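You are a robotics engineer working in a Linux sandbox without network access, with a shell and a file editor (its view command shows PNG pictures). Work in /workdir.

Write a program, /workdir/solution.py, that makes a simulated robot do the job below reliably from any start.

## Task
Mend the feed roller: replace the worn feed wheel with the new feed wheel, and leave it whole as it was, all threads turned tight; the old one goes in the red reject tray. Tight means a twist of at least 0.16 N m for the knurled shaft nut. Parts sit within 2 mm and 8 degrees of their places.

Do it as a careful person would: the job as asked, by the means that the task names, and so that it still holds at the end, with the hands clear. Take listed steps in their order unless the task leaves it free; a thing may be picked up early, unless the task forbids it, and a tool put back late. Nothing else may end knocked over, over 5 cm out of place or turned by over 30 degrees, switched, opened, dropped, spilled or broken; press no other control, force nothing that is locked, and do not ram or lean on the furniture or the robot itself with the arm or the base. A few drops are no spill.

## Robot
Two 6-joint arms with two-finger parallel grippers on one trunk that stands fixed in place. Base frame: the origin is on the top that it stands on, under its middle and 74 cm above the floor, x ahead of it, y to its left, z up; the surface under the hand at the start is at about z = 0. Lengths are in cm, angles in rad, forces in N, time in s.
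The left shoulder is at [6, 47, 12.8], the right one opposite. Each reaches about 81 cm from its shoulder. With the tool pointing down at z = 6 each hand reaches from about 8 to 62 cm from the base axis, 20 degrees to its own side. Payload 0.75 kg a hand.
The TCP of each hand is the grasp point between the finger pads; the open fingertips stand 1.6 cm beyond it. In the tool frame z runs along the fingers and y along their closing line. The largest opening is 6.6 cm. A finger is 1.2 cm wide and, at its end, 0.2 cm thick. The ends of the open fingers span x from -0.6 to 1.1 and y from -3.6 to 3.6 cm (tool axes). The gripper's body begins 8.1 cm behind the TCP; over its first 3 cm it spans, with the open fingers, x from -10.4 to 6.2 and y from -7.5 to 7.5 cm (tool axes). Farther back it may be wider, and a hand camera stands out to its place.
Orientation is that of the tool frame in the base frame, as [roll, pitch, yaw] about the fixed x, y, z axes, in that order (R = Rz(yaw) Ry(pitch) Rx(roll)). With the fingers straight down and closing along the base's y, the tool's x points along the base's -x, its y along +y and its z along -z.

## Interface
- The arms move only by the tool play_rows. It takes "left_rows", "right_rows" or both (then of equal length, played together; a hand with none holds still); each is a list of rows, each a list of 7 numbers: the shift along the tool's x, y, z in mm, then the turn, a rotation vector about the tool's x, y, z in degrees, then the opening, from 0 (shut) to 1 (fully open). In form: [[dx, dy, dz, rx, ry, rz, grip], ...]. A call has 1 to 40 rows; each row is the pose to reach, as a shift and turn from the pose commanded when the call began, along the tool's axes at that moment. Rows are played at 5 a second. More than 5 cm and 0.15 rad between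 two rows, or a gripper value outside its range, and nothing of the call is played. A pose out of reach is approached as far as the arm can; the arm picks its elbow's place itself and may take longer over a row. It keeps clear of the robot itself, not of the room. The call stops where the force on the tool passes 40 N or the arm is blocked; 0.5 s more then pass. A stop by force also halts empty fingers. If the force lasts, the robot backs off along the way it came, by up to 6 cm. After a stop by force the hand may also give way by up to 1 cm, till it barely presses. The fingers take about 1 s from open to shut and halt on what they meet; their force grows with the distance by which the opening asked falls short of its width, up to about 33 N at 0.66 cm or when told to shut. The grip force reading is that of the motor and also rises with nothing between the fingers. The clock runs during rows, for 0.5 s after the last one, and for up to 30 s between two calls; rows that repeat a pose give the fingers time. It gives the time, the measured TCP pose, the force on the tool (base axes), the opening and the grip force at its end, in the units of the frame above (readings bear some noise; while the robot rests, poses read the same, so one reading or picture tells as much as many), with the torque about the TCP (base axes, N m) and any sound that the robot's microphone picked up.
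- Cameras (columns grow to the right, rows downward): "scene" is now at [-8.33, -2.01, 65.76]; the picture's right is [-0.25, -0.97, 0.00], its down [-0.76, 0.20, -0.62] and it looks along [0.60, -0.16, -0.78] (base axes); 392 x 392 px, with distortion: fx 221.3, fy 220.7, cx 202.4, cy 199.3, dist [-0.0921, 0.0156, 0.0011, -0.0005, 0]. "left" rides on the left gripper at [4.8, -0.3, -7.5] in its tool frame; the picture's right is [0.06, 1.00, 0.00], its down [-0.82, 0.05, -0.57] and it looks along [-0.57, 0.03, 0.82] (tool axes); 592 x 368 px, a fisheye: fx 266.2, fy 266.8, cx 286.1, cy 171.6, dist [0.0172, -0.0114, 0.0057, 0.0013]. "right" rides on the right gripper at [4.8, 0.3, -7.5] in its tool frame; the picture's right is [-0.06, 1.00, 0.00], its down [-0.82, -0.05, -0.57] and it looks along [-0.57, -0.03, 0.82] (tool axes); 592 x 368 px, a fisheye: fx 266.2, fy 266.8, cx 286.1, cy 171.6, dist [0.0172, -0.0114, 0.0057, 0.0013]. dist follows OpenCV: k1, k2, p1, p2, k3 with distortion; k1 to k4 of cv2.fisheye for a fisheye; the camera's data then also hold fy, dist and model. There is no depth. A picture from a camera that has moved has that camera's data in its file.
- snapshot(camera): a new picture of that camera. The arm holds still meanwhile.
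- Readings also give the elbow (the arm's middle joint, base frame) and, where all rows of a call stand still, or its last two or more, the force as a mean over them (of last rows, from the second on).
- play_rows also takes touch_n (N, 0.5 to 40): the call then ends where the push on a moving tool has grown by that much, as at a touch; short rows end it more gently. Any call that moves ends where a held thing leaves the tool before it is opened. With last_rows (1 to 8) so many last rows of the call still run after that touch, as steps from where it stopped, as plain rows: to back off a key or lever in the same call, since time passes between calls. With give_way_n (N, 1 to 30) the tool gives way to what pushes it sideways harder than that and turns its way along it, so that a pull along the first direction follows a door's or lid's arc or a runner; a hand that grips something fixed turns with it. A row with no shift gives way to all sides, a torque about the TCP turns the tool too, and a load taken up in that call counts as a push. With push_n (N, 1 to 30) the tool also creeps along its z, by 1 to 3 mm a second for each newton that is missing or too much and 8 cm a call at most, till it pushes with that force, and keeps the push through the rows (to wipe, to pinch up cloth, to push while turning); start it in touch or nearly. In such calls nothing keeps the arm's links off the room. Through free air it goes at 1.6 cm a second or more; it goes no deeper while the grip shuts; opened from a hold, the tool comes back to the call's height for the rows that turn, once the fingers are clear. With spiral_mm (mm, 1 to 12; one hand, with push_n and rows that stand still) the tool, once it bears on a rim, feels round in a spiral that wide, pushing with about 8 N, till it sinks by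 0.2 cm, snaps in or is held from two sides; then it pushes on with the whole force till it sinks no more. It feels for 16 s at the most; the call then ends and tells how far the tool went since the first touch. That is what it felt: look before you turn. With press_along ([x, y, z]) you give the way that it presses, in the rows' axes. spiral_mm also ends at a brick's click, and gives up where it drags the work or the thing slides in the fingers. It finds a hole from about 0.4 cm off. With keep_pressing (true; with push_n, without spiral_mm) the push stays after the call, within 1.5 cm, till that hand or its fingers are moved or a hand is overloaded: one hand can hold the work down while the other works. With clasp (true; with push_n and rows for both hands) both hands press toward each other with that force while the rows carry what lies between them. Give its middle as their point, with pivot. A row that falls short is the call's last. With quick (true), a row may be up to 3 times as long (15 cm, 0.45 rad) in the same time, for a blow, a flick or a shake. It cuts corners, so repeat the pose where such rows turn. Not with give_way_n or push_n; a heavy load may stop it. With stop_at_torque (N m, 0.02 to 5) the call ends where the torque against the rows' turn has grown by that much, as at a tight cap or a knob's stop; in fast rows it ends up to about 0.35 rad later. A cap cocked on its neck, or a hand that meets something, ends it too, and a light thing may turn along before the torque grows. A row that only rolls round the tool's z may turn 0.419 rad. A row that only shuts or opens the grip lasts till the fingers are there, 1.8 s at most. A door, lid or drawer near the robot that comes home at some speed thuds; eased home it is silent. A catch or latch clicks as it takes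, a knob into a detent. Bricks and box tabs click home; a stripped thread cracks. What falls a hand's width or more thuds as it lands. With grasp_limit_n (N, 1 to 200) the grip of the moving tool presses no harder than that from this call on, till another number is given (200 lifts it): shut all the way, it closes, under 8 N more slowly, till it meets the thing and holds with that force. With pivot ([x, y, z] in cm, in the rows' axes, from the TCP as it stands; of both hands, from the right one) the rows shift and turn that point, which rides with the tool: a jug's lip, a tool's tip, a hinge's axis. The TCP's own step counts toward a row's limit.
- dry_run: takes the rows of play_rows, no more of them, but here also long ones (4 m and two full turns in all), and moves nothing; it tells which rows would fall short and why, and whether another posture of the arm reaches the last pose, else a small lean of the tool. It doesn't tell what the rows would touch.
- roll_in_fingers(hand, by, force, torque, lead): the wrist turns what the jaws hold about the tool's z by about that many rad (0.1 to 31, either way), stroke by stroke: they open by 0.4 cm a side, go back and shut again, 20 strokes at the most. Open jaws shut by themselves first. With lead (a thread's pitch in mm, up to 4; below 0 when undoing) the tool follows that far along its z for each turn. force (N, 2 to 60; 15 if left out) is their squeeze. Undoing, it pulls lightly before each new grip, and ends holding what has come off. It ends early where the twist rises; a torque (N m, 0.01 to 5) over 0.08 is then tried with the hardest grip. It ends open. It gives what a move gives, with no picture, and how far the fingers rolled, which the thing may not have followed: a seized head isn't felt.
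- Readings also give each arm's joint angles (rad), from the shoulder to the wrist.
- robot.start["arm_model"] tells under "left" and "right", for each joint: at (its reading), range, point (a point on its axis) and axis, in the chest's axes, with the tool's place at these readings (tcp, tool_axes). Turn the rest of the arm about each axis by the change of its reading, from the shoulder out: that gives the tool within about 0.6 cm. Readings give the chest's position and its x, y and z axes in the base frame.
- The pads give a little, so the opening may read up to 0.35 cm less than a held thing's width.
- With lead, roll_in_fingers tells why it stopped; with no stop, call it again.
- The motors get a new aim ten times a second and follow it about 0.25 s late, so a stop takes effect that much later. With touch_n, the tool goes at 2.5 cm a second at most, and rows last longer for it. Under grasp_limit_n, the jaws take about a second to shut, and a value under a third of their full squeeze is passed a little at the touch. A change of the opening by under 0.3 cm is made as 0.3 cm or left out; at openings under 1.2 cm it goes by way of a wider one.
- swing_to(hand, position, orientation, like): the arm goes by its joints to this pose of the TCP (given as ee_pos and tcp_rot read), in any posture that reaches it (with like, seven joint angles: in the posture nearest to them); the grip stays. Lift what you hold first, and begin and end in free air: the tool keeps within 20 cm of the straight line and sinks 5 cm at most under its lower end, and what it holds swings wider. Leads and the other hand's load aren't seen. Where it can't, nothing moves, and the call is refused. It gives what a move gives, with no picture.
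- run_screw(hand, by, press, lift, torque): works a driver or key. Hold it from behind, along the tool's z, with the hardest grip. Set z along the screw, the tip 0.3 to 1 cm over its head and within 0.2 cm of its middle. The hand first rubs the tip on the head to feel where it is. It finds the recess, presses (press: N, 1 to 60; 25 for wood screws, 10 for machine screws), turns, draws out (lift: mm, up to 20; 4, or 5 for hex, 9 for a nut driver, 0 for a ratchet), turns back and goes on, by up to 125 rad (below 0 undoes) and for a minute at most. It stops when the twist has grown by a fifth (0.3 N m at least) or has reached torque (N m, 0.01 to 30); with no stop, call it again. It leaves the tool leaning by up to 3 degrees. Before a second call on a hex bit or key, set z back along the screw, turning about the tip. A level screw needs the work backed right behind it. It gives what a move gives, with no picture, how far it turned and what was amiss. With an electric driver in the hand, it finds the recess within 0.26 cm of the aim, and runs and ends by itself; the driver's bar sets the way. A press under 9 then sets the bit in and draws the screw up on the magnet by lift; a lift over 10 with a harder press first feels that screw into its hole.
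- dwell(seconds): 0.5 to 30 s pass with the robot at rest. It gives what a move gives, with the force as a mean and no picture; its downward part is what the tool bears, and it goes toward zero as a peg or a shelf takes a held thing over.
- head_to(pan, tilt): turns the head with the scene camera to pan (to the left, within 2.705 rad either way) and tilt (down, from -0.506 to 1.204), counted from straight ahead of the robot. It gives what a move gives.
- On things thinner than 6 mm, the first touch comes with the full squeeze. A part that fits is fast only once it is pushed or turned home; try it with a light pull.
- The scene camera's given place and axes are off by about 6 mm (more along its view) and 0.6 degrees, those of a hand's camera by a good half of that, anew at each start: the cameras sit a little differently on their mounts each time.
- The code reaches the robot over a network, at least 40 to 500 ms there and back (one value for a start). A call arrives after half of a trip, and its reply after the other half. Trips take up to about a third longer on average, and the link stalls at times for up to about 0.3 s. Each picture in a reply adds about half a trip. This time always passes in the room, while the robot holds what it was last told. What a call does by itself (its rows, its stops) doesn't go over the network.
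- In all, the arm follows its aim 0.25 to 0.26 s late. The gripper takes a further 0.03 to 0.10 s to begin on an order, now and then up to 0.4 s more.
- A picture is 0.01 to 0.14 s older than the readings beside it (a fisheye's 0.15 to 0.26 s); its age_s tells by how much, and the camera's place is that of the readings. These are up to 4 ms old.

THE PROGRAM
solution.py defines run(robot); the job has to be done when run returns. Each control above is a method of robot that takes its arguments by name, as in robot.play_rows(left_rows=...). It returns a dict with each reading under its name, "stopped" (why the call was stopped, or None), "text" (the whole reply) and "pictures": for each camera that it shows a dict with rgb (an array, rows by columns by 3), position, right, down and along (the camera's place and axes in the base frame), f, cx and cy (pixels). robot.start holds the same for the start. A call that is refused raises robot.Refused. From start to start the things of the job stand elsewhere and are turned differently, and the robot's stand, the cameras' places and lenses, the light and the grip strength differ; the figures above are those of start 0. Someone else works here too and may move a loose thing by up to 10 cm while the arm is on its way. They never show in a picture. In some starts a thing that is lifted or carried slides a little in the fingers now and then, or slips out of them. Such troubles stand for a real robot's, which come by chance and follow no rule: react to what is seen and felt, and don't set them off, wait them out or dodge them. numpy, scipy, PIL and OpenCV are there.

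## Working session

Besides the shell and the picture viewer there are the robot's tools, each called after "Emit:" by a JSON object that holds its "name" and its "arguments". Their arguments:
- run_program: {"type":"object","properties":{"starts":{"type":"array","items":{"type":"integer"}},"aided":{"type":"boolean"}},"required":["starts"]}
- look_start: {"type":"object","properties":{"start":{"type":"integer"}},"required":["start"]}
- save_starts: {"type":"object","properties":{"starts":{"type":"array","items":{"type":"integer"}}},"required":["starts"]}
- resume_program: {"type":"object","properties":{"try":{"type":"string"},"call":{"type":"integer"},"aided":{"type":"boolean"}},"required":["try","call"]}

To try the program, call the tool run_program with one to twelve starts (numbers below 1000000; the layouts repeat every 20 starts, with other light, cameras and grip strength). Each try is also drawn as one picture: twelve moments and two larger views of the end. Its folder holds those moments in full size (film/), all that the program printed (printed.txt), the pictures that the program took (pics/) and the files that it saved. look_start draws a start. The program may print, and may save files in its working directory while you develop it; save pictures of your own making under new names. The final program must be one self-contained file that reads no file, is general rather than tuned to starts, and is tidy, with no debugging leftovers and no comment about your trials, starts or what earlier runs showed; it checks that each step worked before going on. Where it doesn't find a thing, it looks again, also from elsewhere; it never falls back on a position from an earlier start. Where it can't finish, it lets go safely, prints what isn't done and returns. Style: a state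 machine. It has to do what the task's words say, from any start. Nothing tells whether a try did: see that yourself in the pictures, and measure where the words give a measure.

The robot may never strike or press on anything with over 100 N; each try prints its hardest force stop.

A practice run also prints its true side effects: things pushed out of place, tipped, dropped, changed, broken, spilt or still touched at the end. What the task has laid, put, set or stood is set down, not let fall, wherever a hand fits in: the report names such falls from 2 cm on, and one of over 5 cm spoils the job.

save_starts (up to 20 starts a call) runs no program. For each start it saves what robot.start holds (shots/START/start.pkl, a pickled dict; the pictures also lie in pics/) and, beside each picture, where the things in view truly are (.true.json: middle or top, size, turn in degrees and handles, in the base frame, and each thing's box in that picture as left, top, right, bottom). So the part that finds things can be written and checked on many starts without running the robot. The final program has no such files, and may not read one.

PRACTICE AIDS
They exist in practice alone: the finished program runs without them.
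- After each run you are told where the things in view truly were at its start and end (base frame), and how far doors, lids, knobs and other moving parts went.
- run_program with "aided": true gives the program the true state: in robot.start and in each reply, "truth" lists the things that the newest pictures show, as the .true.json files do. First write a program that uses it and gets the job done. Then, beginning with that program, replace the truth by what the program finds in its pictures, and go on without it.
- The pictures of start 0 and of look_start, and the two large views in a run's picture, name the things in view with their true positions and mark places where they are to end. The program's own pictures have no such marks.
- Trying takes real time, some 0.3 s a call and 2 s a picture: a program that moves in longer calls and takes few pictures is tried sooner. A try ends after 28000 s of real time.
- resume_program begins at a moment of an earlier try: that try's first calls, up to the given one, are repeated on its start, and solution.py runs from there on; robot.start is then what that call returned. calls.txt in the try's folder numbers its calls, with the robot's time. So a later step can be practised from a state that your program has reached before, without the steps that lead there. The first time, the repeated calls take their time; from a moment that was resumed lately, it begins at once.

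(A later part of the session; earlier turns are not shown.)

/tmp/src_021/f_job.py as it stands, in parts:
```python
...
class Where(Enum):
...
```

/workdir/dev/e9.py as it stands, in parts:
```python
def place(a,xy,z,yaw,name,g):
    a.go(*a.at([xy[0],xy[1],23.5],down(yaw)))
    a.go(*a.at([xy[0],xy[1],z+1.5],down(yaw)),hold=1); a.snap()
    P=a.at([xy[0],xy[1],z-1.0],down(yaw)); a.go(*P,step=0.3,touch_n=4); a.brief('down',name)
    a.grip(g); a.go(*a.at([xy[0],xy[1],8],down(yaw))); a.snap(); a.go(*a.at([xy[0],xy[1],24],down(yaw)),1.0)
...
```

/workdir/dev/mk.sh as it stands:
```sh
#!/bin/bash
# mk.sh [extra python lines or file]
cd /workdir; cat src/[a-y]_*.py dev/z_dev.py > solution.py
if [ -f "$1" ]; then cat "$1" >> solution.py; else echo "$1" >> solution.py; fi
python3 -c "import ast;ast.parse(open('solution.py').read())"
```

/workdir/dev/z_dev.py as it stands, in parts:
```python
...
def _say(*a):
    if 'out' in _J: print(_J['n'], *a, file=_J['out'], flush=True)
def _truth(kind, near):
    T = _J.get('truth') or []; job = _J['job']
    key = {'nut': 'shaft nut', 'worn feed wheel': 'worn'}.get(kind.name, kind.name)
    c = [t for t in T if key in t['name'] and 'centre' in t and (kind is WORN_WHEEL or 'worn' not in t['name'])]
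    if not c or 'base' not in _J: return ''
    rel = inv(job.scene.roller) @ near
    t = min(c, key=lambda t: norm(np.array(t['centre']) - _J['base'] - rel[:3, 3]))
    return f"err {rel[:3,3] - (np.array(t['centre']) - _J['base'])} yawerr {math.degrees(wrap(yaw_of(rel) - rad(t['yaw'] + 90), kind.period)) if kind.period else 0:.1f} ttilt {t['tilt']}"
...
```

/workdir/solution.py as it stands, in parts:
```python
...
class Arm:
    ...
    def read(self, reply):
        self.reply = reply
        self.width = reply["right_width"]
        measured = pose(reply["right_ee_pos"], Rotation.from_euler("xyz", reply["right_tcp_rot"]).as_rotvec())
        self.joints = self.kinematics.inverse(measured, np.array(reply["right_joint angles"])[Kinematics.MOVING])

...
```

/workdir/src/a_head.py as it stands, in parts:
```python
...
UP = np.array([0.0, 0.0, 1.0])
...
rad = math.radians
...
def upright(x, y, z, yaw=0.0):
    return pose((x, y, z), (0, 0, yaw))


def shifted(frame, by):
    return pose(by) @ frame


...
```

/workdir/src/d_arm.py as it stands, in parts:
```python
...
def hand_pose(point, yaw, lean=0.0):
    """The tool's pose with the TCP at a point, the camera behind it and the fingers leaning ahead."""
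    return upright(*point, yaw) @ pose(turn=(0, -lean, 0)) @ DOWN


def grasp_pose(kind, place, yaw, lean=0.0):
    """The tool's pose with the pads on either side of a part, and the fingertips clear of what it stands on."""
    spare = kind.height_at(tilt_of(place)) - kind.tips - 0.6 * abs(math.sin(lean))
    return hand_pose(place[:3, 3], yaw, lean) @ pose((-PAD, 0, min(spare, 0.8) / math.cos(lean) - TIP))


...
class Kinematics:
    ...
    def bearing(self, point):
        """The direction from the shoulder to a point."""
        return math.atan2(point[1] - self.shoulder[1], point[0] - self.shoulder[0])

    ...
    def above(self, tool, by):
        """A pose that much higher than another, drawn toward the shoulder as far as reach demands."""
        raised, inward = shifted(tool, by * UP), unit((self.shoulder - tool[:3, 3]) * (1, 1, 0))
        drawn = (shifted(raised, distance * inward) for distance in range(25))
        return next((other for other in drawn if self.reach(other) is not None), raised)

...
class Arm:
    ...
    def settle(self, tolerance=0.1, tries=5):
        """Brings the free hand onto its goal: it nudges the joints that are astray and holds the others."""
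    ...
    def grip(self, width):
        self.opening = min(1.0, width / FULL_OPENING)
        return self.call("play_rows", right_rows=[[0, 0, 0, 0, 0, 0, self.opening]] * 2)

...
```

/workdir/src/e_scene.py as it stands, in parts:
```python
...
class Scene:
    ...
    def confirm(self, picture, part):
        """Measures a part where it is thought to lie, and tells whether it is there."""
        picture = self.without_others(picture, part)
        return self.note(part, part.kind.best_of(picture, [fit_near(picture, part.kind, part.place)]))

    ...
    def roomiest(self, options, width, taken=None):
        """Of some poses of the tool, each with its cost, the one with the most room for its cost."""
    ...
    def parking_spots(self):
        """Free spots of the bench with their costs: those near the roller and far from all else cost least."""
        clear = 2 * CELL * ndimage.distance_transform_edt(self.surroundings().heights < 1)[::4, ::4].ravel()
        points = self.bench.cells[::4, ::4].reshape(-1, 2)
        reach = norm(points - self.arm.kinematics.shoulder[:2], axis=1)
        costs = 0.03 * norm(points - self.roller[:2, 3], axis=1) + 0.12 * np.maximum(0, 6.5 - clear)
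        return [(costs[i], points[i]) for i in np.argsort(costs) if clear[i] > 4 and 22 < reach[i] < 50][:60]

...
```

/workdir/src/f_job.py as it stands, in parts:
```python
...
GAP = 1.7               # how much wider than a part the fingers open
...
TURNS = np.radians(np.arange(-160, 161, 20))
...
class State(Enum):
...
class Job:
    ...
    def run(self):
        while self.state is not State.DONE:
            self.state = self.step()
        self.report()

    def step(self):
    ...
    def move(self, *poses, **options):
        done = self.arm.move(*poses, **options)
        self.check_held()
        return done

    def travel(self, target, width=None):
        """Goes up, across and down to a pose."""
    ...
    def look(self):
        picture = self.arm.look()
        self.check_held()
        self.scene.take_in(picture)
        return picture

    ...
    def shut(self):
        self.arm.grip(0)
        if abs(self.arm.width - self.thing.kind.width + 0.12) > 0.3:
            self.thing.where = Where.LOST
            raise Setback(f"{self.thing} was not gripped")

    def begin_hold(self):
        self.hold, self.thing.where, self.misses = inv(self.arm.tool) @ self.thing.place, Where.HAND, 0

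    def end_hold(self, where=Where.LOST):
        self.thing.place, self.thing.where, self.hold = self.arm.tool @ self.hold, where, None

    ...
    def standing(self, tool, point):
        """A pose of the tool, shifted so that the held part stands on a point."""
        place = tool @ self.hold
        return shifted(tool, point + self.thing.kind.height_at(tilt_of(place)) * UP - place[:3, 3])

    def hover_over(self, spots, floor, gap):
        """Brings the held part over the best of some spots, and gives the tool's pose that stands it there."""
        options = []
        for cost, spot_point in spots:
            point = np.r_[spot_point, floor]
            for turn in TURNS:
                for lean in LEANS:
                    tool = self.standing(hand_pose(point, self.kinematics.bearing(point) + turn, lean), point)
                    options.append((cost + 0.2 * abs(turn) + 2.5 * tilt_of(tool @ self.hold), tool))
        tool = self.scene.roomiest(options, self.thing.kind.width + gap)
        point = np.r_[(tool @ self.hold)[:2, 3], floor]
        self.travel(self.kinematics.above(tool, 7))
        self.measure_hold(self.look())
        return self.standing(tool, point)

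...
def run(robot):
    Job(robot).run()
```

View /tmp/a.png

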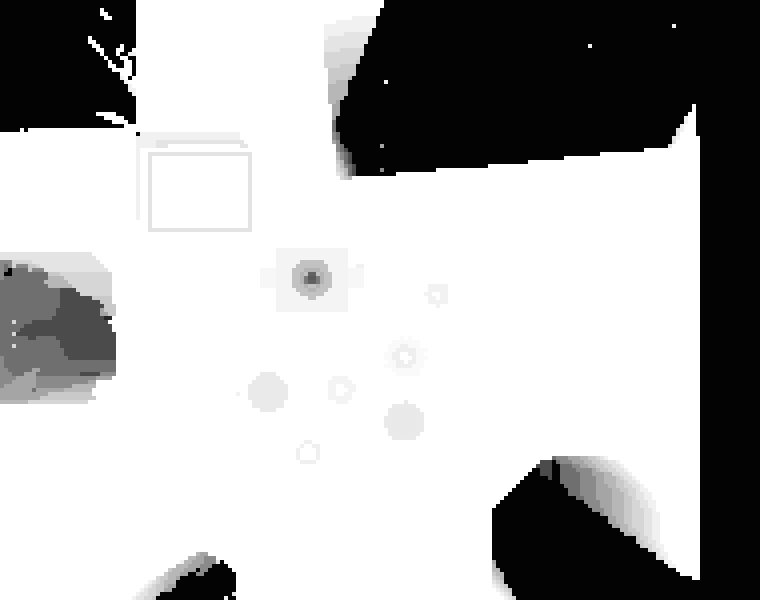

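```bash
cd /workdir
sed -i 's/cost + 0.2 \* abs(turn) + 2.5 \* tilt_of(tool @ self.hold)/cost + 0.2 * abs(turn) + 5 * tilt_of(tool @ self.hold)/' src/f_job.py
cat > /tmp/x1.py <<'EOF'
RESUME=('023_start27',191)
def _idle(job):
    job.state=State.CHOOSE
    while job.state not in (State.DONE,):
        if job.state is State.CHOOSE and job.hold is None and not any(t.where in (Where.LOST,Where.ASTRAY,Where.HANGING) for t in job.scene.things): return
        job.state=job.step()
def _tip(job,part,angle=40):
    k=job.kinematics; job.thing=part; kind=part.kind; place=part.place; ahead=k.bearing(place[:3,3]); _say('#### tipping',part)
    opts=[(0.2*abs(t),grasp_pose(kind,place,ahead+t,-rad(angle))) for t in TURNS]
    g=job.scene.roomiest(opts,kind.width+GAP,part)
    job.travel(k.above(g,6),kind.width+GAP); job.scene.confirm(job.look(),part); g=shifted(g,(part.place-place)[:3,3])
    job.move(g,stride=0.8); job.arm.settle(0.08); job.shut(); job.begin_hold(); job.move(k.above(g,4))
    opts=[(c+0.2*abs(t),job.standing(hand_pose((*p,0),k.bearing(p)+t,rad(angle)),np.r_[p,0])) for c,p in job.scene.parking_spots() for t in TURNS]
    tool=job.scene.roomiest(opts,kind.width+GAP)
    job.travel(k.above(tool,6)); job.move(shifted(tool,0.05*UP),stride=0.6); job.end_hold(); job.arm.grip(kind.width+GAP); job.move(k.above(tool,7))
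    job.look(); _say('#### truth',_truth(kind,part.place)); part.place=upright(*part.place[:2,3]+(1,1),4)
def EXPERIMENT(job):
    for i in (7,3,5,4):
        _tip(job,job.scene.stack[i]); _idle(job)
        if job.state is State.DONE: return
    job.run()
EOF
dev/mk.sh /tmp/x1.py
```

```text
(no output)
```

Emit:
{"name": "resume_program", "arguments": {"try": "023_start27", "call": 191, "aided": true}}

```text
start 27: the program ran to its end; ended at 1358 s after 438 calls; force stops 0; side effects: none; picture: runs/024_start27/film.png
truly, at the start (base frame, cm): feed wheel middle [39.6, -14.5, 5.6], turned -90.0 degrees; wheel spacer middle [39.6, -14.5, 7.6], turned -90.0 degrees; feed wheel middle [25.4, -8.9, 1.2], turned -48.0 degrees; wheel spacer middle [39.6, -14.5, 11.6], turned -90.0 degrees; feed wheel middle [39.6, -14.5, 13.6], turned -90.0 degrees; ball bearing middle [39.6, -14.5, 15.4], turned -90.0 degrees; chain sprocket middle [39.6, -14.5, 16.8], turned -90.0 degrees; knurled shaft nut middle [39.6, -14.5, 18.3], turned -90.0 degrees; worn feed wheel middle [39.6, -14.5, 9.6], turned -90.0 degrees; red reject tray top [50.6, -0.5, 0.4], turned -90.0 degrees; rail thumb nut middle [28.6, 41.5, 2.7], turned -90.0 degrees; terminal rail middle [34.1, 39.0, 3.1], turned -90.0 degrees; rail thumb nut middle [28.6, 36.5, 2.7], turned -90.0 degrees; housing end plate middle [40.6, 39.0, 3.4], turned -90.0 degrees; cable grommet middle [23.9, 34.0, 2.7], turned -90.0 degrees; housing parts board middle [35.1, 39.0, 1.3], turned -90.0 degrees
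truly, at the end (base frame, cm): feed wheel middle [39.6, -14.5, 5.6], turned -90.0 degrees; wheel spacer middle [39.6, -14.5, 7.6], turned -90.0 degrees; feed wheel middle [39.6, -14.5, 9.6], turned 153.0 degrees; wheel spacer middle [39.5, -14.4, 11.6], turned 166.0 degrees; feed wheel middle [39.6, -14.5, 13.6], turned 150.0 degrees; ball bearing middle [39.6, -14.5, 15.4], turned -96.0 degrees; chain sprocket middle [39.6, -14.5, 16.8], turned -90.0 degrees; knurled shaft nut middle [39.6, -14.5, 18.3], turned 97.0 degrees; worn feed wheel middle [51.2, -0.2, 1.6], turned -86.0 degrees; red reject tray top [50.7, -0.5, 0.4], turned -90.0 degrees; rail thumb nut middle [28.6, 41.5, 2.7], turned -90.0 degrees; terminal rail middle [34.1, 39.0, 3.1], turned -90.0 degrees; rail thumb nut middle [28.6, 36.5, 2.7], turned -90.0 degrees; housing end plate middle [40.6, 39.0, 3.4], turned -90.0 degrees; cable grommet middle [23.9, 34.0, 2.7], turned -90.0 degrees; housing parts board middle [35.1, 39.0, 1.3], turned -90.0 degrees
truly, parts that move: housing front flange turns from 0 (shut) to 110 (open) degrees: -0 at the start, -0 to -0 on the way, -0 at the end; housing rear flange turns from 0 (shut) to 110 (open) degrees: -0 at the start, -0 to -0 on the way, -0 at the end
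The roller is mended.
calls 629 t=1358.0 real=668
  393:PUT_ON:the feed wheel did not go down the shaft
  411:PUT_ON:the feed wheel did not go down the shaft
  412:PARK:the feed wheel slipped from the fingers
  507:PARK:the bearing slipped from the fingers
```

```bash
cd /workdir; cut -c1-180 runs/024_start27/dev.txt | sed 's/ttilt/tt/; s/yawerr/ye/' | grep -v "sight\|stroke\|twist" | head -190
```

```text
191 #### tipping the nut
191   plan [ 38.36 -31.13   1.85] turn -98 lean 40 cost 0.35 room 2.00
195   fits nut ['0.67/28/0.67/L1.00'] [ -1.99 -15.77   0.63] yaw -158.4 tilt 0.0 err [ 0.11 -0.07 -0.07] ye 0.0 tt 0
199   plan [ 37.15 -26.45   3.06] turn -0 lean 40 cost 0.36 room 2.00
201   end_hold part [ -1.81 -11.59   1.58] yaw -53.1 tilt 79.7 F [0.5, 0.6, 3.6] Mz -0.02 w 2.89  err [ 0.29 -0.09 -0.02] ye 0.0 tt 80
206 #### truth err [0.29 0.21 0.08] ye 0.0 tt 90
206 == SEARCH the nut t=472.0 real=22
206   plan [ 35.56 -29.66  11.  ] turn 23 lean 0 cost 0.98 room 2.00
210   fits nut ['0.34/17/0.34/L0.73', '0.33/17/0.33/L0.67'] NONE
210   fits nut ['0.94/47/0.94/L1.00', '0.94/47/0.94/L1.00'] [ -2.02 -11.82   1.37] yaw -11.5 tilt 89.4 err [ 0.08 -0.02 -0.13] ye 0.0 tt 90
210 == FETCH the nut t=479.9 real=29
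210   plan [ 37.71 -26.17   2.03] turn 0 lean 35 cost 2.85 room 2.00
215   fits nut ['0.98/42/0.86/L1.00'] [ -1.94 -11.85   1.39] yaw -11.1 tilt 89.0 err [ 0.16 -0.05 -0.11] ye 0.0 tt 90
220   shut F [0.5, 0.5, -0.9] Mz 0.0 w 2.81 
221 == PARK the nut t=499.1 real=40
221   plan [ 36.54 -33.77   1.48] turn 0 lean 35 cost 2.25 room 2.00
225   hold True [ 0.29 -0.01  0.57] crooked 53.9 part [ -3.69 -19.85   8.02] yaw -17.8 tilt 18.8 F [-3.9, -1.7, 0.0] Mz 0.0 w 2.81  err [ 0.11 -0.05 -0.08] ye 0.0 tt 21
227   end_hold part [ -3.75 -19.7    1.25] yaw -17.9 tilt 19.1 F [3.3, 1.0, 13.3] Mz -0.04 w 2.81  err [ 0.05 -0.1  -0.05] ye 0.0 tt 22
231   fits nut ['0.54/29/0.54/L1.00'] [ -3.32 -19.51   0.63] yaw -17.9 tilt 0.0 err [ 0.18 -0.11 -0.07] ye 0.0 tt 0
231 #### tipping the spacer
231   plan [ 17.1  -13.2    1.93] turn 78 lean 40 cost 0.28 room 2.00
235   fits spacer ['0.80/35/0.80/L1.00'] [-21.76   0.44   0.76] yaw 66.1 tilt 0.0 err [ 0.04 -0.16 -0.04] ye 0.0 tt 0
239   plan [ 37.14 -26.6    3.09] turn 0 lean 40 cost 0.36 room 2.00
241   end_hold part [ -1.77 -11.93   1.68] yaw -50.0 tilt 79.7 F [0.2, -0.1, 4.6] Mz -0.01 w 2.85  err [ 0.03 -0.03  0.08] ye 0.0 tt 80
246 #### truth err [ 0.53 -0.13  0.28] ye 0.0 tt 90
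246 == SEARCH the spacer t=560.4 real=90
246   plan [ 34.14 -28.46  11.  ] turn 0 lean 0 cost 0.88 room 2.00
250   fits spacer ['0.27/15/0.27/L0.74', '0.20/11/0.20/L0.63'] NONE
250   fits spacer ['0.98/49/0.98/L0.85', '0.98/49/0.98/L0.85'] [ -2.18 -11.87   1.36] yaw 31.8 tilt 89.6 err [ 0.12 -0.07 -0.04] ye 0.0 tt 90
250 == FETCH the spacer t=568.0 real=96
250   plan [ 37.6  -26.19   2.09] turn -1 lean 28 cost 3.27 room 2.00
253   fits spacer ['0.98/50/0.98/L0.99'] [ -2.18 -11.92   1.36] yaw 32.9 tilt 89.6 err [ 0.12 -0.12 -0.04] ye 0.0 tt 90
256   shut F [1.5, 1.5, 0.2] Mz -0.01 w 2.65 
257 == PARK the spacer t=582.4 real=105
257   plan [ 18.24 -13.43   1.82] turn 0 lean 35 cost 3.05 room 2.00
261   hold True [ 0.18 -0.    0.65] crooked 62.4 part [-21.93   0.45   8.31] yaw 71.7 tilt 27.5 F [-2.1, -3.7, 0.4] Mz 0.01 w 2.65  err [-0.03 -0.15 -0.09] ye 0.0 tt 28
263   end_hold part [-21.85   0.28   1.27] yaw 71.2 tilt 27.7 F [0.2, 0.5, 10.9] Mz -0.04 w 2.65  err [ 0.05 -0.22 -0.13] ye 0.0 tt 28
267   fits spacer ['0.94/48/0.94/L1.00'] [-21.84   0.32   0.78] yaw 71.2 tilt 0.0 err [ 0.06 -0.18 -0.02] ye 0.0 tt 0
267 #### tipping the bearing
267   plan [ 26.35 -16.66   1.72] turn 19 lean 40 cost 0.07 room 0.45
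271   fits bearing ['0.98/82/0.98/L1.00'] [-13.85  -3.49   0.59] yaw 71.0 tilt 0.0 err [ 0.05  0.01 -0.01] ye 0.0 tt 0
279   plan [ 37.2  -26.54   3.24] turn 0 lean 40 cost 0.36 room 2.00
281   end_hold part [ -1.76 -11.61   1.99] yaw 29.1 tilt 80.2 F [-0.5, -0.1, 5.6] Mz 0.0 w 3.35  err [ 0.04 -0.11  0.19] ye 0.0 tt 80
286 #### truth err [-0.06  0.59  0.39] ye 0.0 tt 90
286 == SEARCH the bearing t=641.8 real=155
286   plan [ 35.61 -29.68  11.  ] turn 23 lean 0 cost 0.98 room 2.00
290   fits bearing ['0.13/11/0.13/L0.15'] NONE
290   fits bearing ['0.82/69/0.82/L0.72', '0.79/66/0.79/L0.72'] [ -1.56 -12.17   1.63] yaw -8.4 tilt 88.8 err [0.14 0.03 0.03] ye 0.0 tt 90
290 == FETCH the bearing t=649.6 real=162
290   plan [ 38.23 -26.48   2.33] turn 0 lean 28 cost 3.19 room 2.00
294   fits bearing ['0.99/83/0.99/L0.90'] [ -1.59 -12.21   1.7 ] yaw -9.2 tilt 89.9 err [ 0.11 -0.01  0.1 ] ye 0.0 tt 90
300   shut F [2.8, 2.6, 0.4] Mz 0.04 w 3.16 
301 == PARK the bearing t=668.1 real=172
301   plan [33.95 -5.44  1.71] turn 40 lean 35 cost 3.04 room 2.00
306   hold True [0.22 0.01 0.74] crooked 61.7 part [-6.54  7.59  8.19] yaw 54.9 tilt 26.9 F [-2.9, -7.4, -1.4] Mz 0.01 w 3.16  err [-0.04 -0.11 -0.11] ye 0.0 tt 27
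308   end_hold part [-5.91  8.19  1.11] yaw 54.6 tilt 26.7 F [-3.5, -4.4, 3.8] Mz -0.01 w 3.16  err [-0.01 -0.11 -0.09] ye 0.0 tt 27
314   fits bearing ['1.00/84/1.00/L1.00'] [-5.96  8.46  0.53] yaw 54.6 tilt 0.0 err [-0.06  0.06 -0.07] ye 0.0 tt 0
314 #### tipping the feed wheel
314   plan [ 21.01 -25.33   2.21] turn 98 lean 40 cost 0.35 room 2.00
318   fits feed wheel ['0.92/89/0.92/L0.98'] [-17.91 -11.63   1.18] yaw 48.8 tilt 0.0 err [ 0.09 -0.13 -0.02] ye 0.8 tt 0
326   plan [ 37.36 -26.49   4.01] turn 0 lean 40 cost 0.36 room 2.00
328   end_hold part [ -1.54 -11.41   3.12] yaw -70.3 tilt 80.9 F [-1.4, -0.2, 3.1] Mz 0.02 w 4.76  err [-0.34 -0.21  0.52] ye -9.3 tt 83
333 #### truth err [-0.14 -0.01  0.62] ye 16.7 tt 90
333 == SEARCH the feed wheel t=735.7 real=228
333   plan [ 33.55 -26.07  11.  ] turn -23 lean 0 cost 0.98 room 2.00
337   fits feed wheel ['0.17/15/0.17/L0.56'] NONE
337   fits feed wheel ['0.83/75/0.83/L1.00', '0.82/74/0.82/L1.00'] [ -1.24 -11.44   2.25] yaw 33.0 tilt 88.6 err [ 0.16 -0.04 -0.25] ye 0.0 tt 90
337 == FETCH the feed wheel t=743.7 real=234
337   plan [ 38.51 -25.77   2.88] turn -0 lean 35 cost 2.81 room 2.00
342   fits feed wheel ['0.88/30/0.34/L0.98'] [ -1.26 -11.39   2.4 ] yaw 35.0 tilt 88.0 err [ 0.14  0.01 -0.1 ] ye 2.0 tt 90
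349   shut F [0.6, 0.3, 1.2] Mz 0.01 w 4.76 
350 == PARK the feed wheel t=764.4 real=245
350   plan [ 27.59 -17.18   2.09] turn 59 lean 35 cost 2.40 room 2.00
354   hold True [0.7  0.   0.48] crooked 54.5 part [-11.7   -3.16   8.7 ] yaw 99.6 tilt 21.2 F [0.9, 0.7, 1.1] Mz -0.05 w 4.76  err [ 0.   -0.16  0.  ] ye -28.4 tt 21
356   end_hold part [-11.71  -3.05   1.92] yaw 98.6 tilt 21.0 F [-2.5, 1.5, 14.5] Mz -0.18 w 4.76  err [-0.01 -0.15 -0.08] ye -29.4 tt 20
360   fits feed wheel ['0.11/11/0.11/L0.34'] NONE
360 == SEARCH the feed wheel t=790.3 real=270
360   plan [ 30.56 -22.8   11.  ] turn 69 lean 0 cost 0.93 room 2.00
364   fits feed wheel ['0.97/84/0.97/L0.99', '0.97/84/0.97/L0.99'] [-11.85  -2.44   1.21] yaw -0.1 tilt 0.1 err [ 0.05 -0.04  0.01] ye -9.1 tt 0
364 == FETCH the feed wheel t=798.2 real=276
364   plan [25.79 -8.55  2.26] turn -3 lean 0 cost 0.01 room 2.00
368   fits feed wheel ['0.86/75/0.86/L0.99'] [-14.21   5.54   1.08] yaw -0.1 tilt 0.1 err [-0.01 -0.06 -0.12] ye 17.9 tt 0
375   shut F [1.0, 1.0, 0.2] Mz -0.02 w 4.76 
376 == PUT_ON the feed wheel t=818.0 real=286
380   hold True [0.97 0.01 1.17] crooked 1.3 part [ 0.31  0.45 21.05] yaw -75.6 tilt 4.6 F [4.5, 5.4, 1.7] Mz 0.03 w 4.76  err [ 0.01 -0.05 -0.05] ye 0.4 tt 5
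385   step 18.4 True part [ 0.37  0.13 18.85] yaw -60.0 tilt 0.1 F [-15.5, -14.5, -2.8] Mz 0.1 w 4.76  err [-0.03 -0.07  0.05] ye -0.0 tt 0
392   step 17.45 False part [ 0.39  0.15 18.67] yaw -60.3 tilt 0.8 F [-17.9, -19.1, 6.4] Mz 0.09 w 4.76  err [-0.01 -0.05 -0.03] ye -0.3 tt 1
393 !! SETBACK the feed wheel did not go down the shaft
393 == PUT_ON the feed wheel t=866.7 real=323
396   hold True [0.98 0.01 1.16] crooked 0.4 part [ 0.55  0.4  21.11] yaw -59.4 tilt 0.5 F [5.8, 5.3, 2.3] Mz -0.01 w 4.76  err [-0.05  0.    0.01] ye 0.6 tt 1
403   step 18.4 True part [ 0.17  0.35 18.99] yaw -60.2 tilt 1.5 F [4.8, 2.3, 1.7] Mz 0.03 w 4.76  err [-0.03 -0.05 -0.01] ye 0.8 tt 1
410   step 17.45 False part [ 0.31  0.26 18.62] yaw -60.0 tilt 1.0 F [-14.9, -15.2, 4.8] Mz 0.1 w 4.76  err [ 0.01 -0.04 -0.08] ye 0.0 tt 2
411 !! SETBACK the feed wheel did not go down the shaft
411 == PARK the feed wheel t=922.6 real=366
411   plan [ 20.49 -21.15   2.38] turn 0 lean 0 cost 0.68 room 2.00
412   STOP stopped in row 15 (right hand): the held thing left the tool; the commanded pose is now the measured one
412   SOUND thud
412   end_hold part [-19.65  -7.19  13.11] yaw -14.1 tilt 1.7 F [0.0, 0.8, 2.3] Mz -0.01 w 0.0 STOP err [-1.25 -2.29 11.91] ye -0.1 tt 0
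412 !! SETBACK the feed wheel slipped from the fingers
412 == SEARCH the feed wheel t=929.5 real=374
412   plan [ 23.35 -26.61  11.  ] turn 71 lean 0 cost 0.93 room 2.00
419   fits feed wheel ['0.96/79/0.91/L0.99', '0.96/79/0.91/L0.99'] [-18.39  -4.93   1.2 ] yaw -0.2 tilt 0.1 err [ 0.01 -0.03 -0.  ] ye 13.8 tt 0
419 == FETCH the feed wheel t=939.8 real=381
419   plan [ 21.48 -19.18   2.43] turn 104 lean 7 cost 0.52 room 2.00
423   fits feed wheel ['1.00/86/1.00/L1.00'] [-18.37  -4.91   1.16] yaw -0.2 tilt 0.0 err [ 0.03 -0.01 -0.04] ye 13.8 tt 0
428   shut F [-1.3, -1.7, 0.4] Mz -0.02 w 4.88 
429 == PUT_ON the feed wheel t=958.3 real=390
432   hold True [0.15 0.01 1.26] crooked 7.0 part [-0.06 -0.   21.49] yaw 166.6 tilt 0.4 F [3.2, 4.3, 2.1] Mz -0.02 w 4.88  err [ 0.04 -0.   -0.01] ye 0.6 tt 0
434   step 18.4 True part [-0.04  0.02 19.09] yaw -179.9 tilt 0.2 F [4.5, 5.7, 1.5] Mz -0.02 w 4.88  err [-0.04  0.02 -0.01] ye 0.1 tt 0
435   step 17.45 True part [ 0.05 -0.07 18.17] yaw 179.8 tilt 0.2 F [1.7, 2.1, 1.2] Mz -0.01 w 4.88  err [ 0.05 -0.07 -0.03] ye 0.8 tt 0
436   step 15.85 True part [ 0.11  0.02 16.38] yaw 180.0 tilt 0.2 F [0.4, 0.9, 2.2] Mz -0.01 w 4.88  err [ 0.01 -0.08 -0.02] ye -0.0 tt 0
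438   step 14.75 True part [ 0.01 -0.06 15.19] yaw 179.8 tilt 0.2 F [4.8, 4.5, 0.9] Mz -0.03 w 4.88  err [ 0.01 -0.06 -0.11] ye 0.8 tt 0
439   end_hold part [ 0.01 -0.07  9.69] yaw -180.0 tilt 0.2 F [-2.0, -3.1, 15.3] Mz -0.03 w 4.88  err [ 0.01 -0.07 -0.01] ye -3.0 tt 0
444   fits feed wheel ['0.69/48/0.69/L0.97', '0.02/2/0.02/L0.00'] [-0.02 -0.04  9.56] yaw 0.0 tilt 0.4 err [-0.02 -0.04 -0.04] ye -3.0 tt 0
444 == FETCH the spacer t=992.2 real=416
444   plan [ 17.91 -13.79   2.03] turn 65 lean 0 cost 0.02 room 2.00
448   fits spacer ['0.67/34/0.67/L1.00'] [-21.82   0.34   0.81] yaw 71.1 tilt 0.0 err [ 0.08 -0.16  0.01] ye 0.0 tt 0
453   shut F [1.5, 2.6, 1.4] Mz 0.0 w 2.89 
454 == PUT_ON the spacer t=1012.7 real=427
457   hold True [ 0.11 -0.    1.28] crooked 0.4 part [ 0.01  0.01 21.12] yaw -45.1 tilt 0.4 F [3.8, 3.9, 1.6] Mz 0.03 w 2.81  err [ 0.01  0.01 -0.08] ye 0.0 tt 0
459   step 18.4 True part [ 0.    0.07 18.75] yaw -45.3 tilt 0.1 F [4.9, 4.9, 2.2] Mz 0.0 w 2.81  err [ 0.1  -0.03 -0.05] ye 0.0 tt 1
460   step 17.45 True part [ 0.    0.03 17.84] yaw -45.3 tilt 0.1 F [4.5, 4.3, 1.9] Mz -0.01 w 2.81  err [ 0.   -0.07 -0.06] ye 0.0 tt 0
461   step 15.85 True part [ 0.09  0.02 16.29] yaw -45.0 tilt 0.3 F [4.9, 4.0, 1.4] Mz 0.02 w 2.81  err [ 0.09 -0.08 -0.01] ye 0.0 tt 1
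462   step 14.75 True part [ 0.09 -0.03 14.99] yaw -45.7 tilt 0.3 F [1.0, 0.1, 2.3] Mz 0.02 w 2.81  err [ 0.09 -0.03 -0.01] ye 0.0 tt 0
463   end_hold part [ 0.01  0.04 11.56] yaw -45.1 tilt 0.1 F [0.6, -0.5, 11.6] Mz -0.03 w 2.81  err [ 0.11 -0.06 -0.04] ye 0.0 tt 0
469   fits spacer ['1.00/39/1.00/L0.92', '0.08/4/0.08/L0.00'] [-0.01  0.06 11.59] yaw -0.0 tilt 0.2 err [ 0.09 -0.04 -0.01] ye 0.0 tt 0
469 == FETCH the feed wheel t=1041.4 real=450
469   plan [ 27.86 -16.63   2.36] turn 111 lean 0 cost 0.18 room 2.00
472   fits feed wheel ['0.98/79/0.98/L0.99'] [-11.88  -2.44   1.18] yaw -0.2 tilt 0.1 err [ 0.02 -0.04 -0.02] ye -9.2 tt 0
478   shut F [1.0, 1.6, -0.5] Mz 0.0 w 4.88 
479 == PUT_ON the feed wheel t=1062.5 real=461
482   hold True [0.23 0.   1.19] crooked 0.2 part [-0.05 -0.11 21.33] yaw -111.1 tilt 0.4 F [4.8, 4.3, 1.6] Mz 0.01 w 4.88  err [ 0.05 -0.01 -0.07] ye -0.1 tt 0
484   step 18.4 True part [ 0.03 -0.07 19.12] yaw -120.2 tilt 0.1 F [5.5, 4.8, 1.5] Mz 0.02 w 4.88  err [ 0.03 -0.07  0.02] ye 0.8 tt 0
485   step 17.45 True part [-0.04 -0.04 18.22] yaw -119.9 tilt 0.2 F [4.9, 4.9, 1.6] Mz -0.05 w 4.88  err [-0.04 -0.04 -0.08] ye 0.1 tt 0
486   step 15.85 True part [-0.05  0.01 16.58] yaw -120.0 tilt 0.0 F [2.9, 1.9, 1.1] Mz -0.02 w 4.88  err [ 0.05  0.01 -0.02] ye 0.0 tt 0
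487   step 14.75 True part [ 0.03 -0.05 15.36] yaw -120.0 tilt 0.1 F [0.6, -0.1, 2.1] Mz 0.05 w 4.88  err [ 0.03 -0.05 -0.04] ye -0.0 tt 0
488   end_hold part [ 0.06 -0.01 13.57] yaw -120.1 tilt 0.1 F [0.2, -0.5, 14.7] Mz 0.07 w 4.88  err [ 0.06 -0.01 -0.03] ye -0.1 tt 0
494   fits feed wheel ['0.81/61/0.81/L0.97', '0.06/5/0.06/L0.10'] [ 0.03  0.01 13.59] yaw -0.0 tilt 0.5 err [ 0.03  0.01 -0.01] ye -0.0 tt 0
494 == FETCH the bearing t=1089.8 real=482
494   plan [33.79 -5.27  1.83] turn 49 lean 14 cost 0.82 room 2.00
498   fits bearing ['0.83/70/0.83/L1.00'] [-5.97  8.4   0.55] yaw 54.4 tilt 0.0 err [-0.07  0.   -0.05] ye 0.0 tt 0
500   shut F [-0.1, 2.1, 7.4] Mz -0.05 w 3.28 
501 == PARK the bearing t=1105.9 real=491
501   plan [28.33 -9.5   1.83] turn 0 lean 14 cost 0.39 room 2.00
505   hold True [0.35 0.05 1.45] crooked 14.1 part [-11.81   4.31   7.32] yaw 8.4 tilt 0.3 F [1.0, 0.1, 0.9] Mz 0.01 w 3.28  err [-0.01 -0.09  0.02] ye 0.0 tt 0
507   STOP stopped in row 1 (right hand): the held thing left the tool; the commanded pose is now the measured one
507   end_hold part [-11.76   4.31   1.68] yaw 8.4 tilt 0.2 F [0.3, 0.1, 1.4] Mz -0.04 w 0.0 STOP err [ 0.04 -0.09  1.08] ye 0.0 tt 0
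507 !! SETBACK the bearing slipped from the fingers
507 == SEARCH the bearing t=1120.1 real=504
507   plan [ 27.   -15.82  11.  ] turn 23 lean 0 cost 1.14 room 2.00
514   fits bearing ['0.96/81/0.96/L0.83', '0.95/80/0.95/L0.83'] [-11.77   4.32   0.58] yaw -0.2 tilt 0.0 err [ 0.03 -0.08 -0.02] ye 0.0 tt 0
514 == FETCH the bearing t=1131.2 real=511
514   plan [28.22 -9.74  1.83] turn 1 lean 0 cost 0.31 room 2.00
517   fits bearing ['0.87/73/0.87/L1.00'] [-11.8    4.33   0.58] yaw -0.2 tilt 0.0 err [ 0.   -0.07 -0.02] ye 0.0 tt 0
520   shut F [3.4, 4.6, 0.5] Mz 0.02 w 3.16 
521 == PUT_ON the bearing t=1144.8 real=518
525   hold True [0.03 0.02 1.35] crooked 0.3 part [ 0.3  -0.19 20.45] yaw -41.4 tilt 0.6 F [4.5, 4.6, 1.9] Mz -0.02 w 3.16  err [ 0.    0.01 -0.05] ye 0.0 tt 0
527   step 18.4 True part [ 0.01 -0.02 18.57] yaw -41.0 tilt 0.2 F [4.8, 4.3, 1.4] Mz -0.02 w 3.16  err [ 0.01 -0.02 -0.03] ye 0.0 tt 0
528   step 17.45 True part [ 0.01 -0.   17.52] yaw -41.1 tilt 0.2 F [5.4, 4.7, 0.8] Mz 0.0 w 3.16  err [ 0.01 -0.   -0.08] ye 0.0 tt 0
529   step 15.85 True part [-0.   -0.   16.04] yaw -41.0 tilt 0.1 F [3.8, 2.1, 1.4] Mz -0.02 w 3.16  err [-0.   -0.   -0.06] ye 0.0 tt 0
530   end_hold part [ 0.   -0.02 15.35] yaw -41.0 tilt 0.2 F [0.1, -1.4, 13.7] Mz -0.03 w 3.16  err [ 0.   -0.02 -0.05] ye 0.0 tt 0
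535   fits bearing ['0.92/59/0.92/L0.97', '0.06/4/0.06/L0.24'] [-0.04  0.   15.4 ] yaw 0.0 tilt 0.7 err [-0.04  0.    0.  ] ye 0.0 tt 0
535 == FETCH the sprocket t=1168.4 real=538
535   plan [ 30.3  -25.98   2.44] turn -56 lean 0 cost 0.25 room 2.00
539   fits sprocket ['0.91/128/0.91/L1.00'] [ -9.84 -11.66   0.97] yaw 31.9 tilt 0.0 err [ 0.06 -0.06  0.17] ye -0.1 tt 0
543   shut F [1.3, 1.8, -0.2] Mz -0.01 w 2.85 
544 == PUT_ON the sprocket t=1185.0 real=548
547   hold True [0.23 0.   1.62] crooked 0.6 part [-0.2   0.03 21.29] yaw -0.3 tilt 1.3 F [3.4, 3.0, 0.3] Mz 0.01 w 2.85  err [ 0.   -0.07  0.09] ye -0.3 tt 1
549   step 18.4 True part [-0.04 -0.07 18.55] yaw 0.3 tilt 0.2 F [4.8, 4.0, -0.2] Mz 0.03 w 2.85  err [ 0.06 -0.07  0.05] ye 0.3 tt 1
550   step 17.45 True part [ 0.01 -0.01 17.91] yaw -0.0 tilt 0.1 F [4.9, 4.4, 0.9] Mz 0.02 w 2.85  err [ 0.01 -0.01  0.11] ye -0.0 tt 1
551   end_hold part [ 0.01 -0.01 16.85] yaw -0.1 tilt 0.2 F [4.9, 3.5, 3.4] Mz 0.01 w 2.85  err [ 0.01 -0.01  0.05] ye -0.1 tt 0
556   fits sprocket ['0.70/61/0.70/L1.00', '0.04/3/0.04/L0.02'] [-0.02  0.01 16.82] yaw 25.3 tilt 0.1 err [-0.02  0.01  0.02] ye 25.3 tt 0
556 == FETCH the nut t=1206.0 real=566
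556   plan [ 36.6  -33.54   1.93] turn 66 lean 0 cost 0.01 room 2.00
560   fits nut ['0.67/30/0.67/L1.00'] [ -3.33 -19.44   0.6 ] yaw -18.1 tilt 0.0 err [ 0.17 -0.04 -0.1 ] ye 0.0 tt 0
562   shut F [1.7, -0.5, 6.4] Mz -0.01 w 2.85 
563 == SCREW_ON the nut t=1221.8 real=574
567   hold True [ 0.24 -0.01  0.98] crooked 0.9 part [-0.01 -0.12 21.34] yaw 79.5 tilt 0.4 F [3.2, 2.6, 1.7] Mz -0.01 w 2.85  err [-0.01 -0.02 -0.06] ye 0.0 tt 1
572   pull False part [-0.   -0.06 18.88] yaw 153.1 tilt 0.2 F [3.8, 3.1, 1.5] Mz -0.06 w 2.85  err [-0.   -0.06 -0.02] ye 0.0 tt 0
572   end_hold part [-0.   -0.06 18.88] yaw 153.1 tilt 0.2 F [3.8, 3.1, 1.5] Mz -0.06 w 2.85  err [-0.   -0.06 -0.02] ye 0.0 tt 0
572 == RUN_DOWN the nut t=1245.7 real=597
609   STOP stopped in row 19 (right hand): the torque grew by the amount asked; the commanded pose is now the measured on
609 == TIGHTEN the nut t=1329.4 real=647
624   fits nut ['0.96/48/0.96/L1.00', '0.08/4/0.08/L0.62'] [ 0.04 -0.05 18.25] yaw 0.0 tilt 0.2 err [ 0.04 -0.05 -0.05] ye 0.0 tt 0
624 == INSPECT  t=1345.5 real=660
624   plan [43.77 -7.81 15.  ] turn 0 lean 0 cost 1.70 room 2.00
628   fits worn feed wheel ['1.00/28/1.00/L0.94'] [11.54 14.25  1.6 ] yaw -0.3 tilt 0.0 err [-0.06 -0.05  0.  ] ye 0.0 tt 0
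628 == WITHDRAW  t=1353.7 real=666
```

```bash
cd /workdir && ls && ls src dev && cat dev/mk.sh && wc -l src/*.py && cat src/[a-y]_*.py > solution.py && python3 -c "import ast;ast.parse(open('solution.py').read())"
```

```text
dev
pics
runs
shots
solution.py
src
start0
dev:
ba1.py
ba2.py
base.py
base2.py
cam.py
core0.py
e1.py
e2.py
e3.py
e4.py
e5.py
e6.py
e7.py
e8.py
e9.py
events.py
holds.py
kfit.py
kin.py
lab.py
leads.py
lg.py
mk.sh
mont.py
moves.py
tail.py
trk.py
vis.py
z_dev.py

src:
a_head.py
b_vision.py
c_things.py
d_arm.py
e_scene.py
f_job.py
#!/bin/bash
# mk.sh [extra python lines or file]
cd /workdir; cat src/[a-y]_*.py dev/z_dev.py > solution.py
if [ -f "$1" ]; then cat "$1" >> solution.py; else echo "$1" >> solution.py; fi
python3 -c "import ast;ast.parse(open('solution.py').read())"
   76 src/a_head.py
  245 src/b_vision.py
  270 src/c_things.py
  341 src/d_arm.py
  232 src/e_scene.py
  525 src/f_job.py
 1689 total
```

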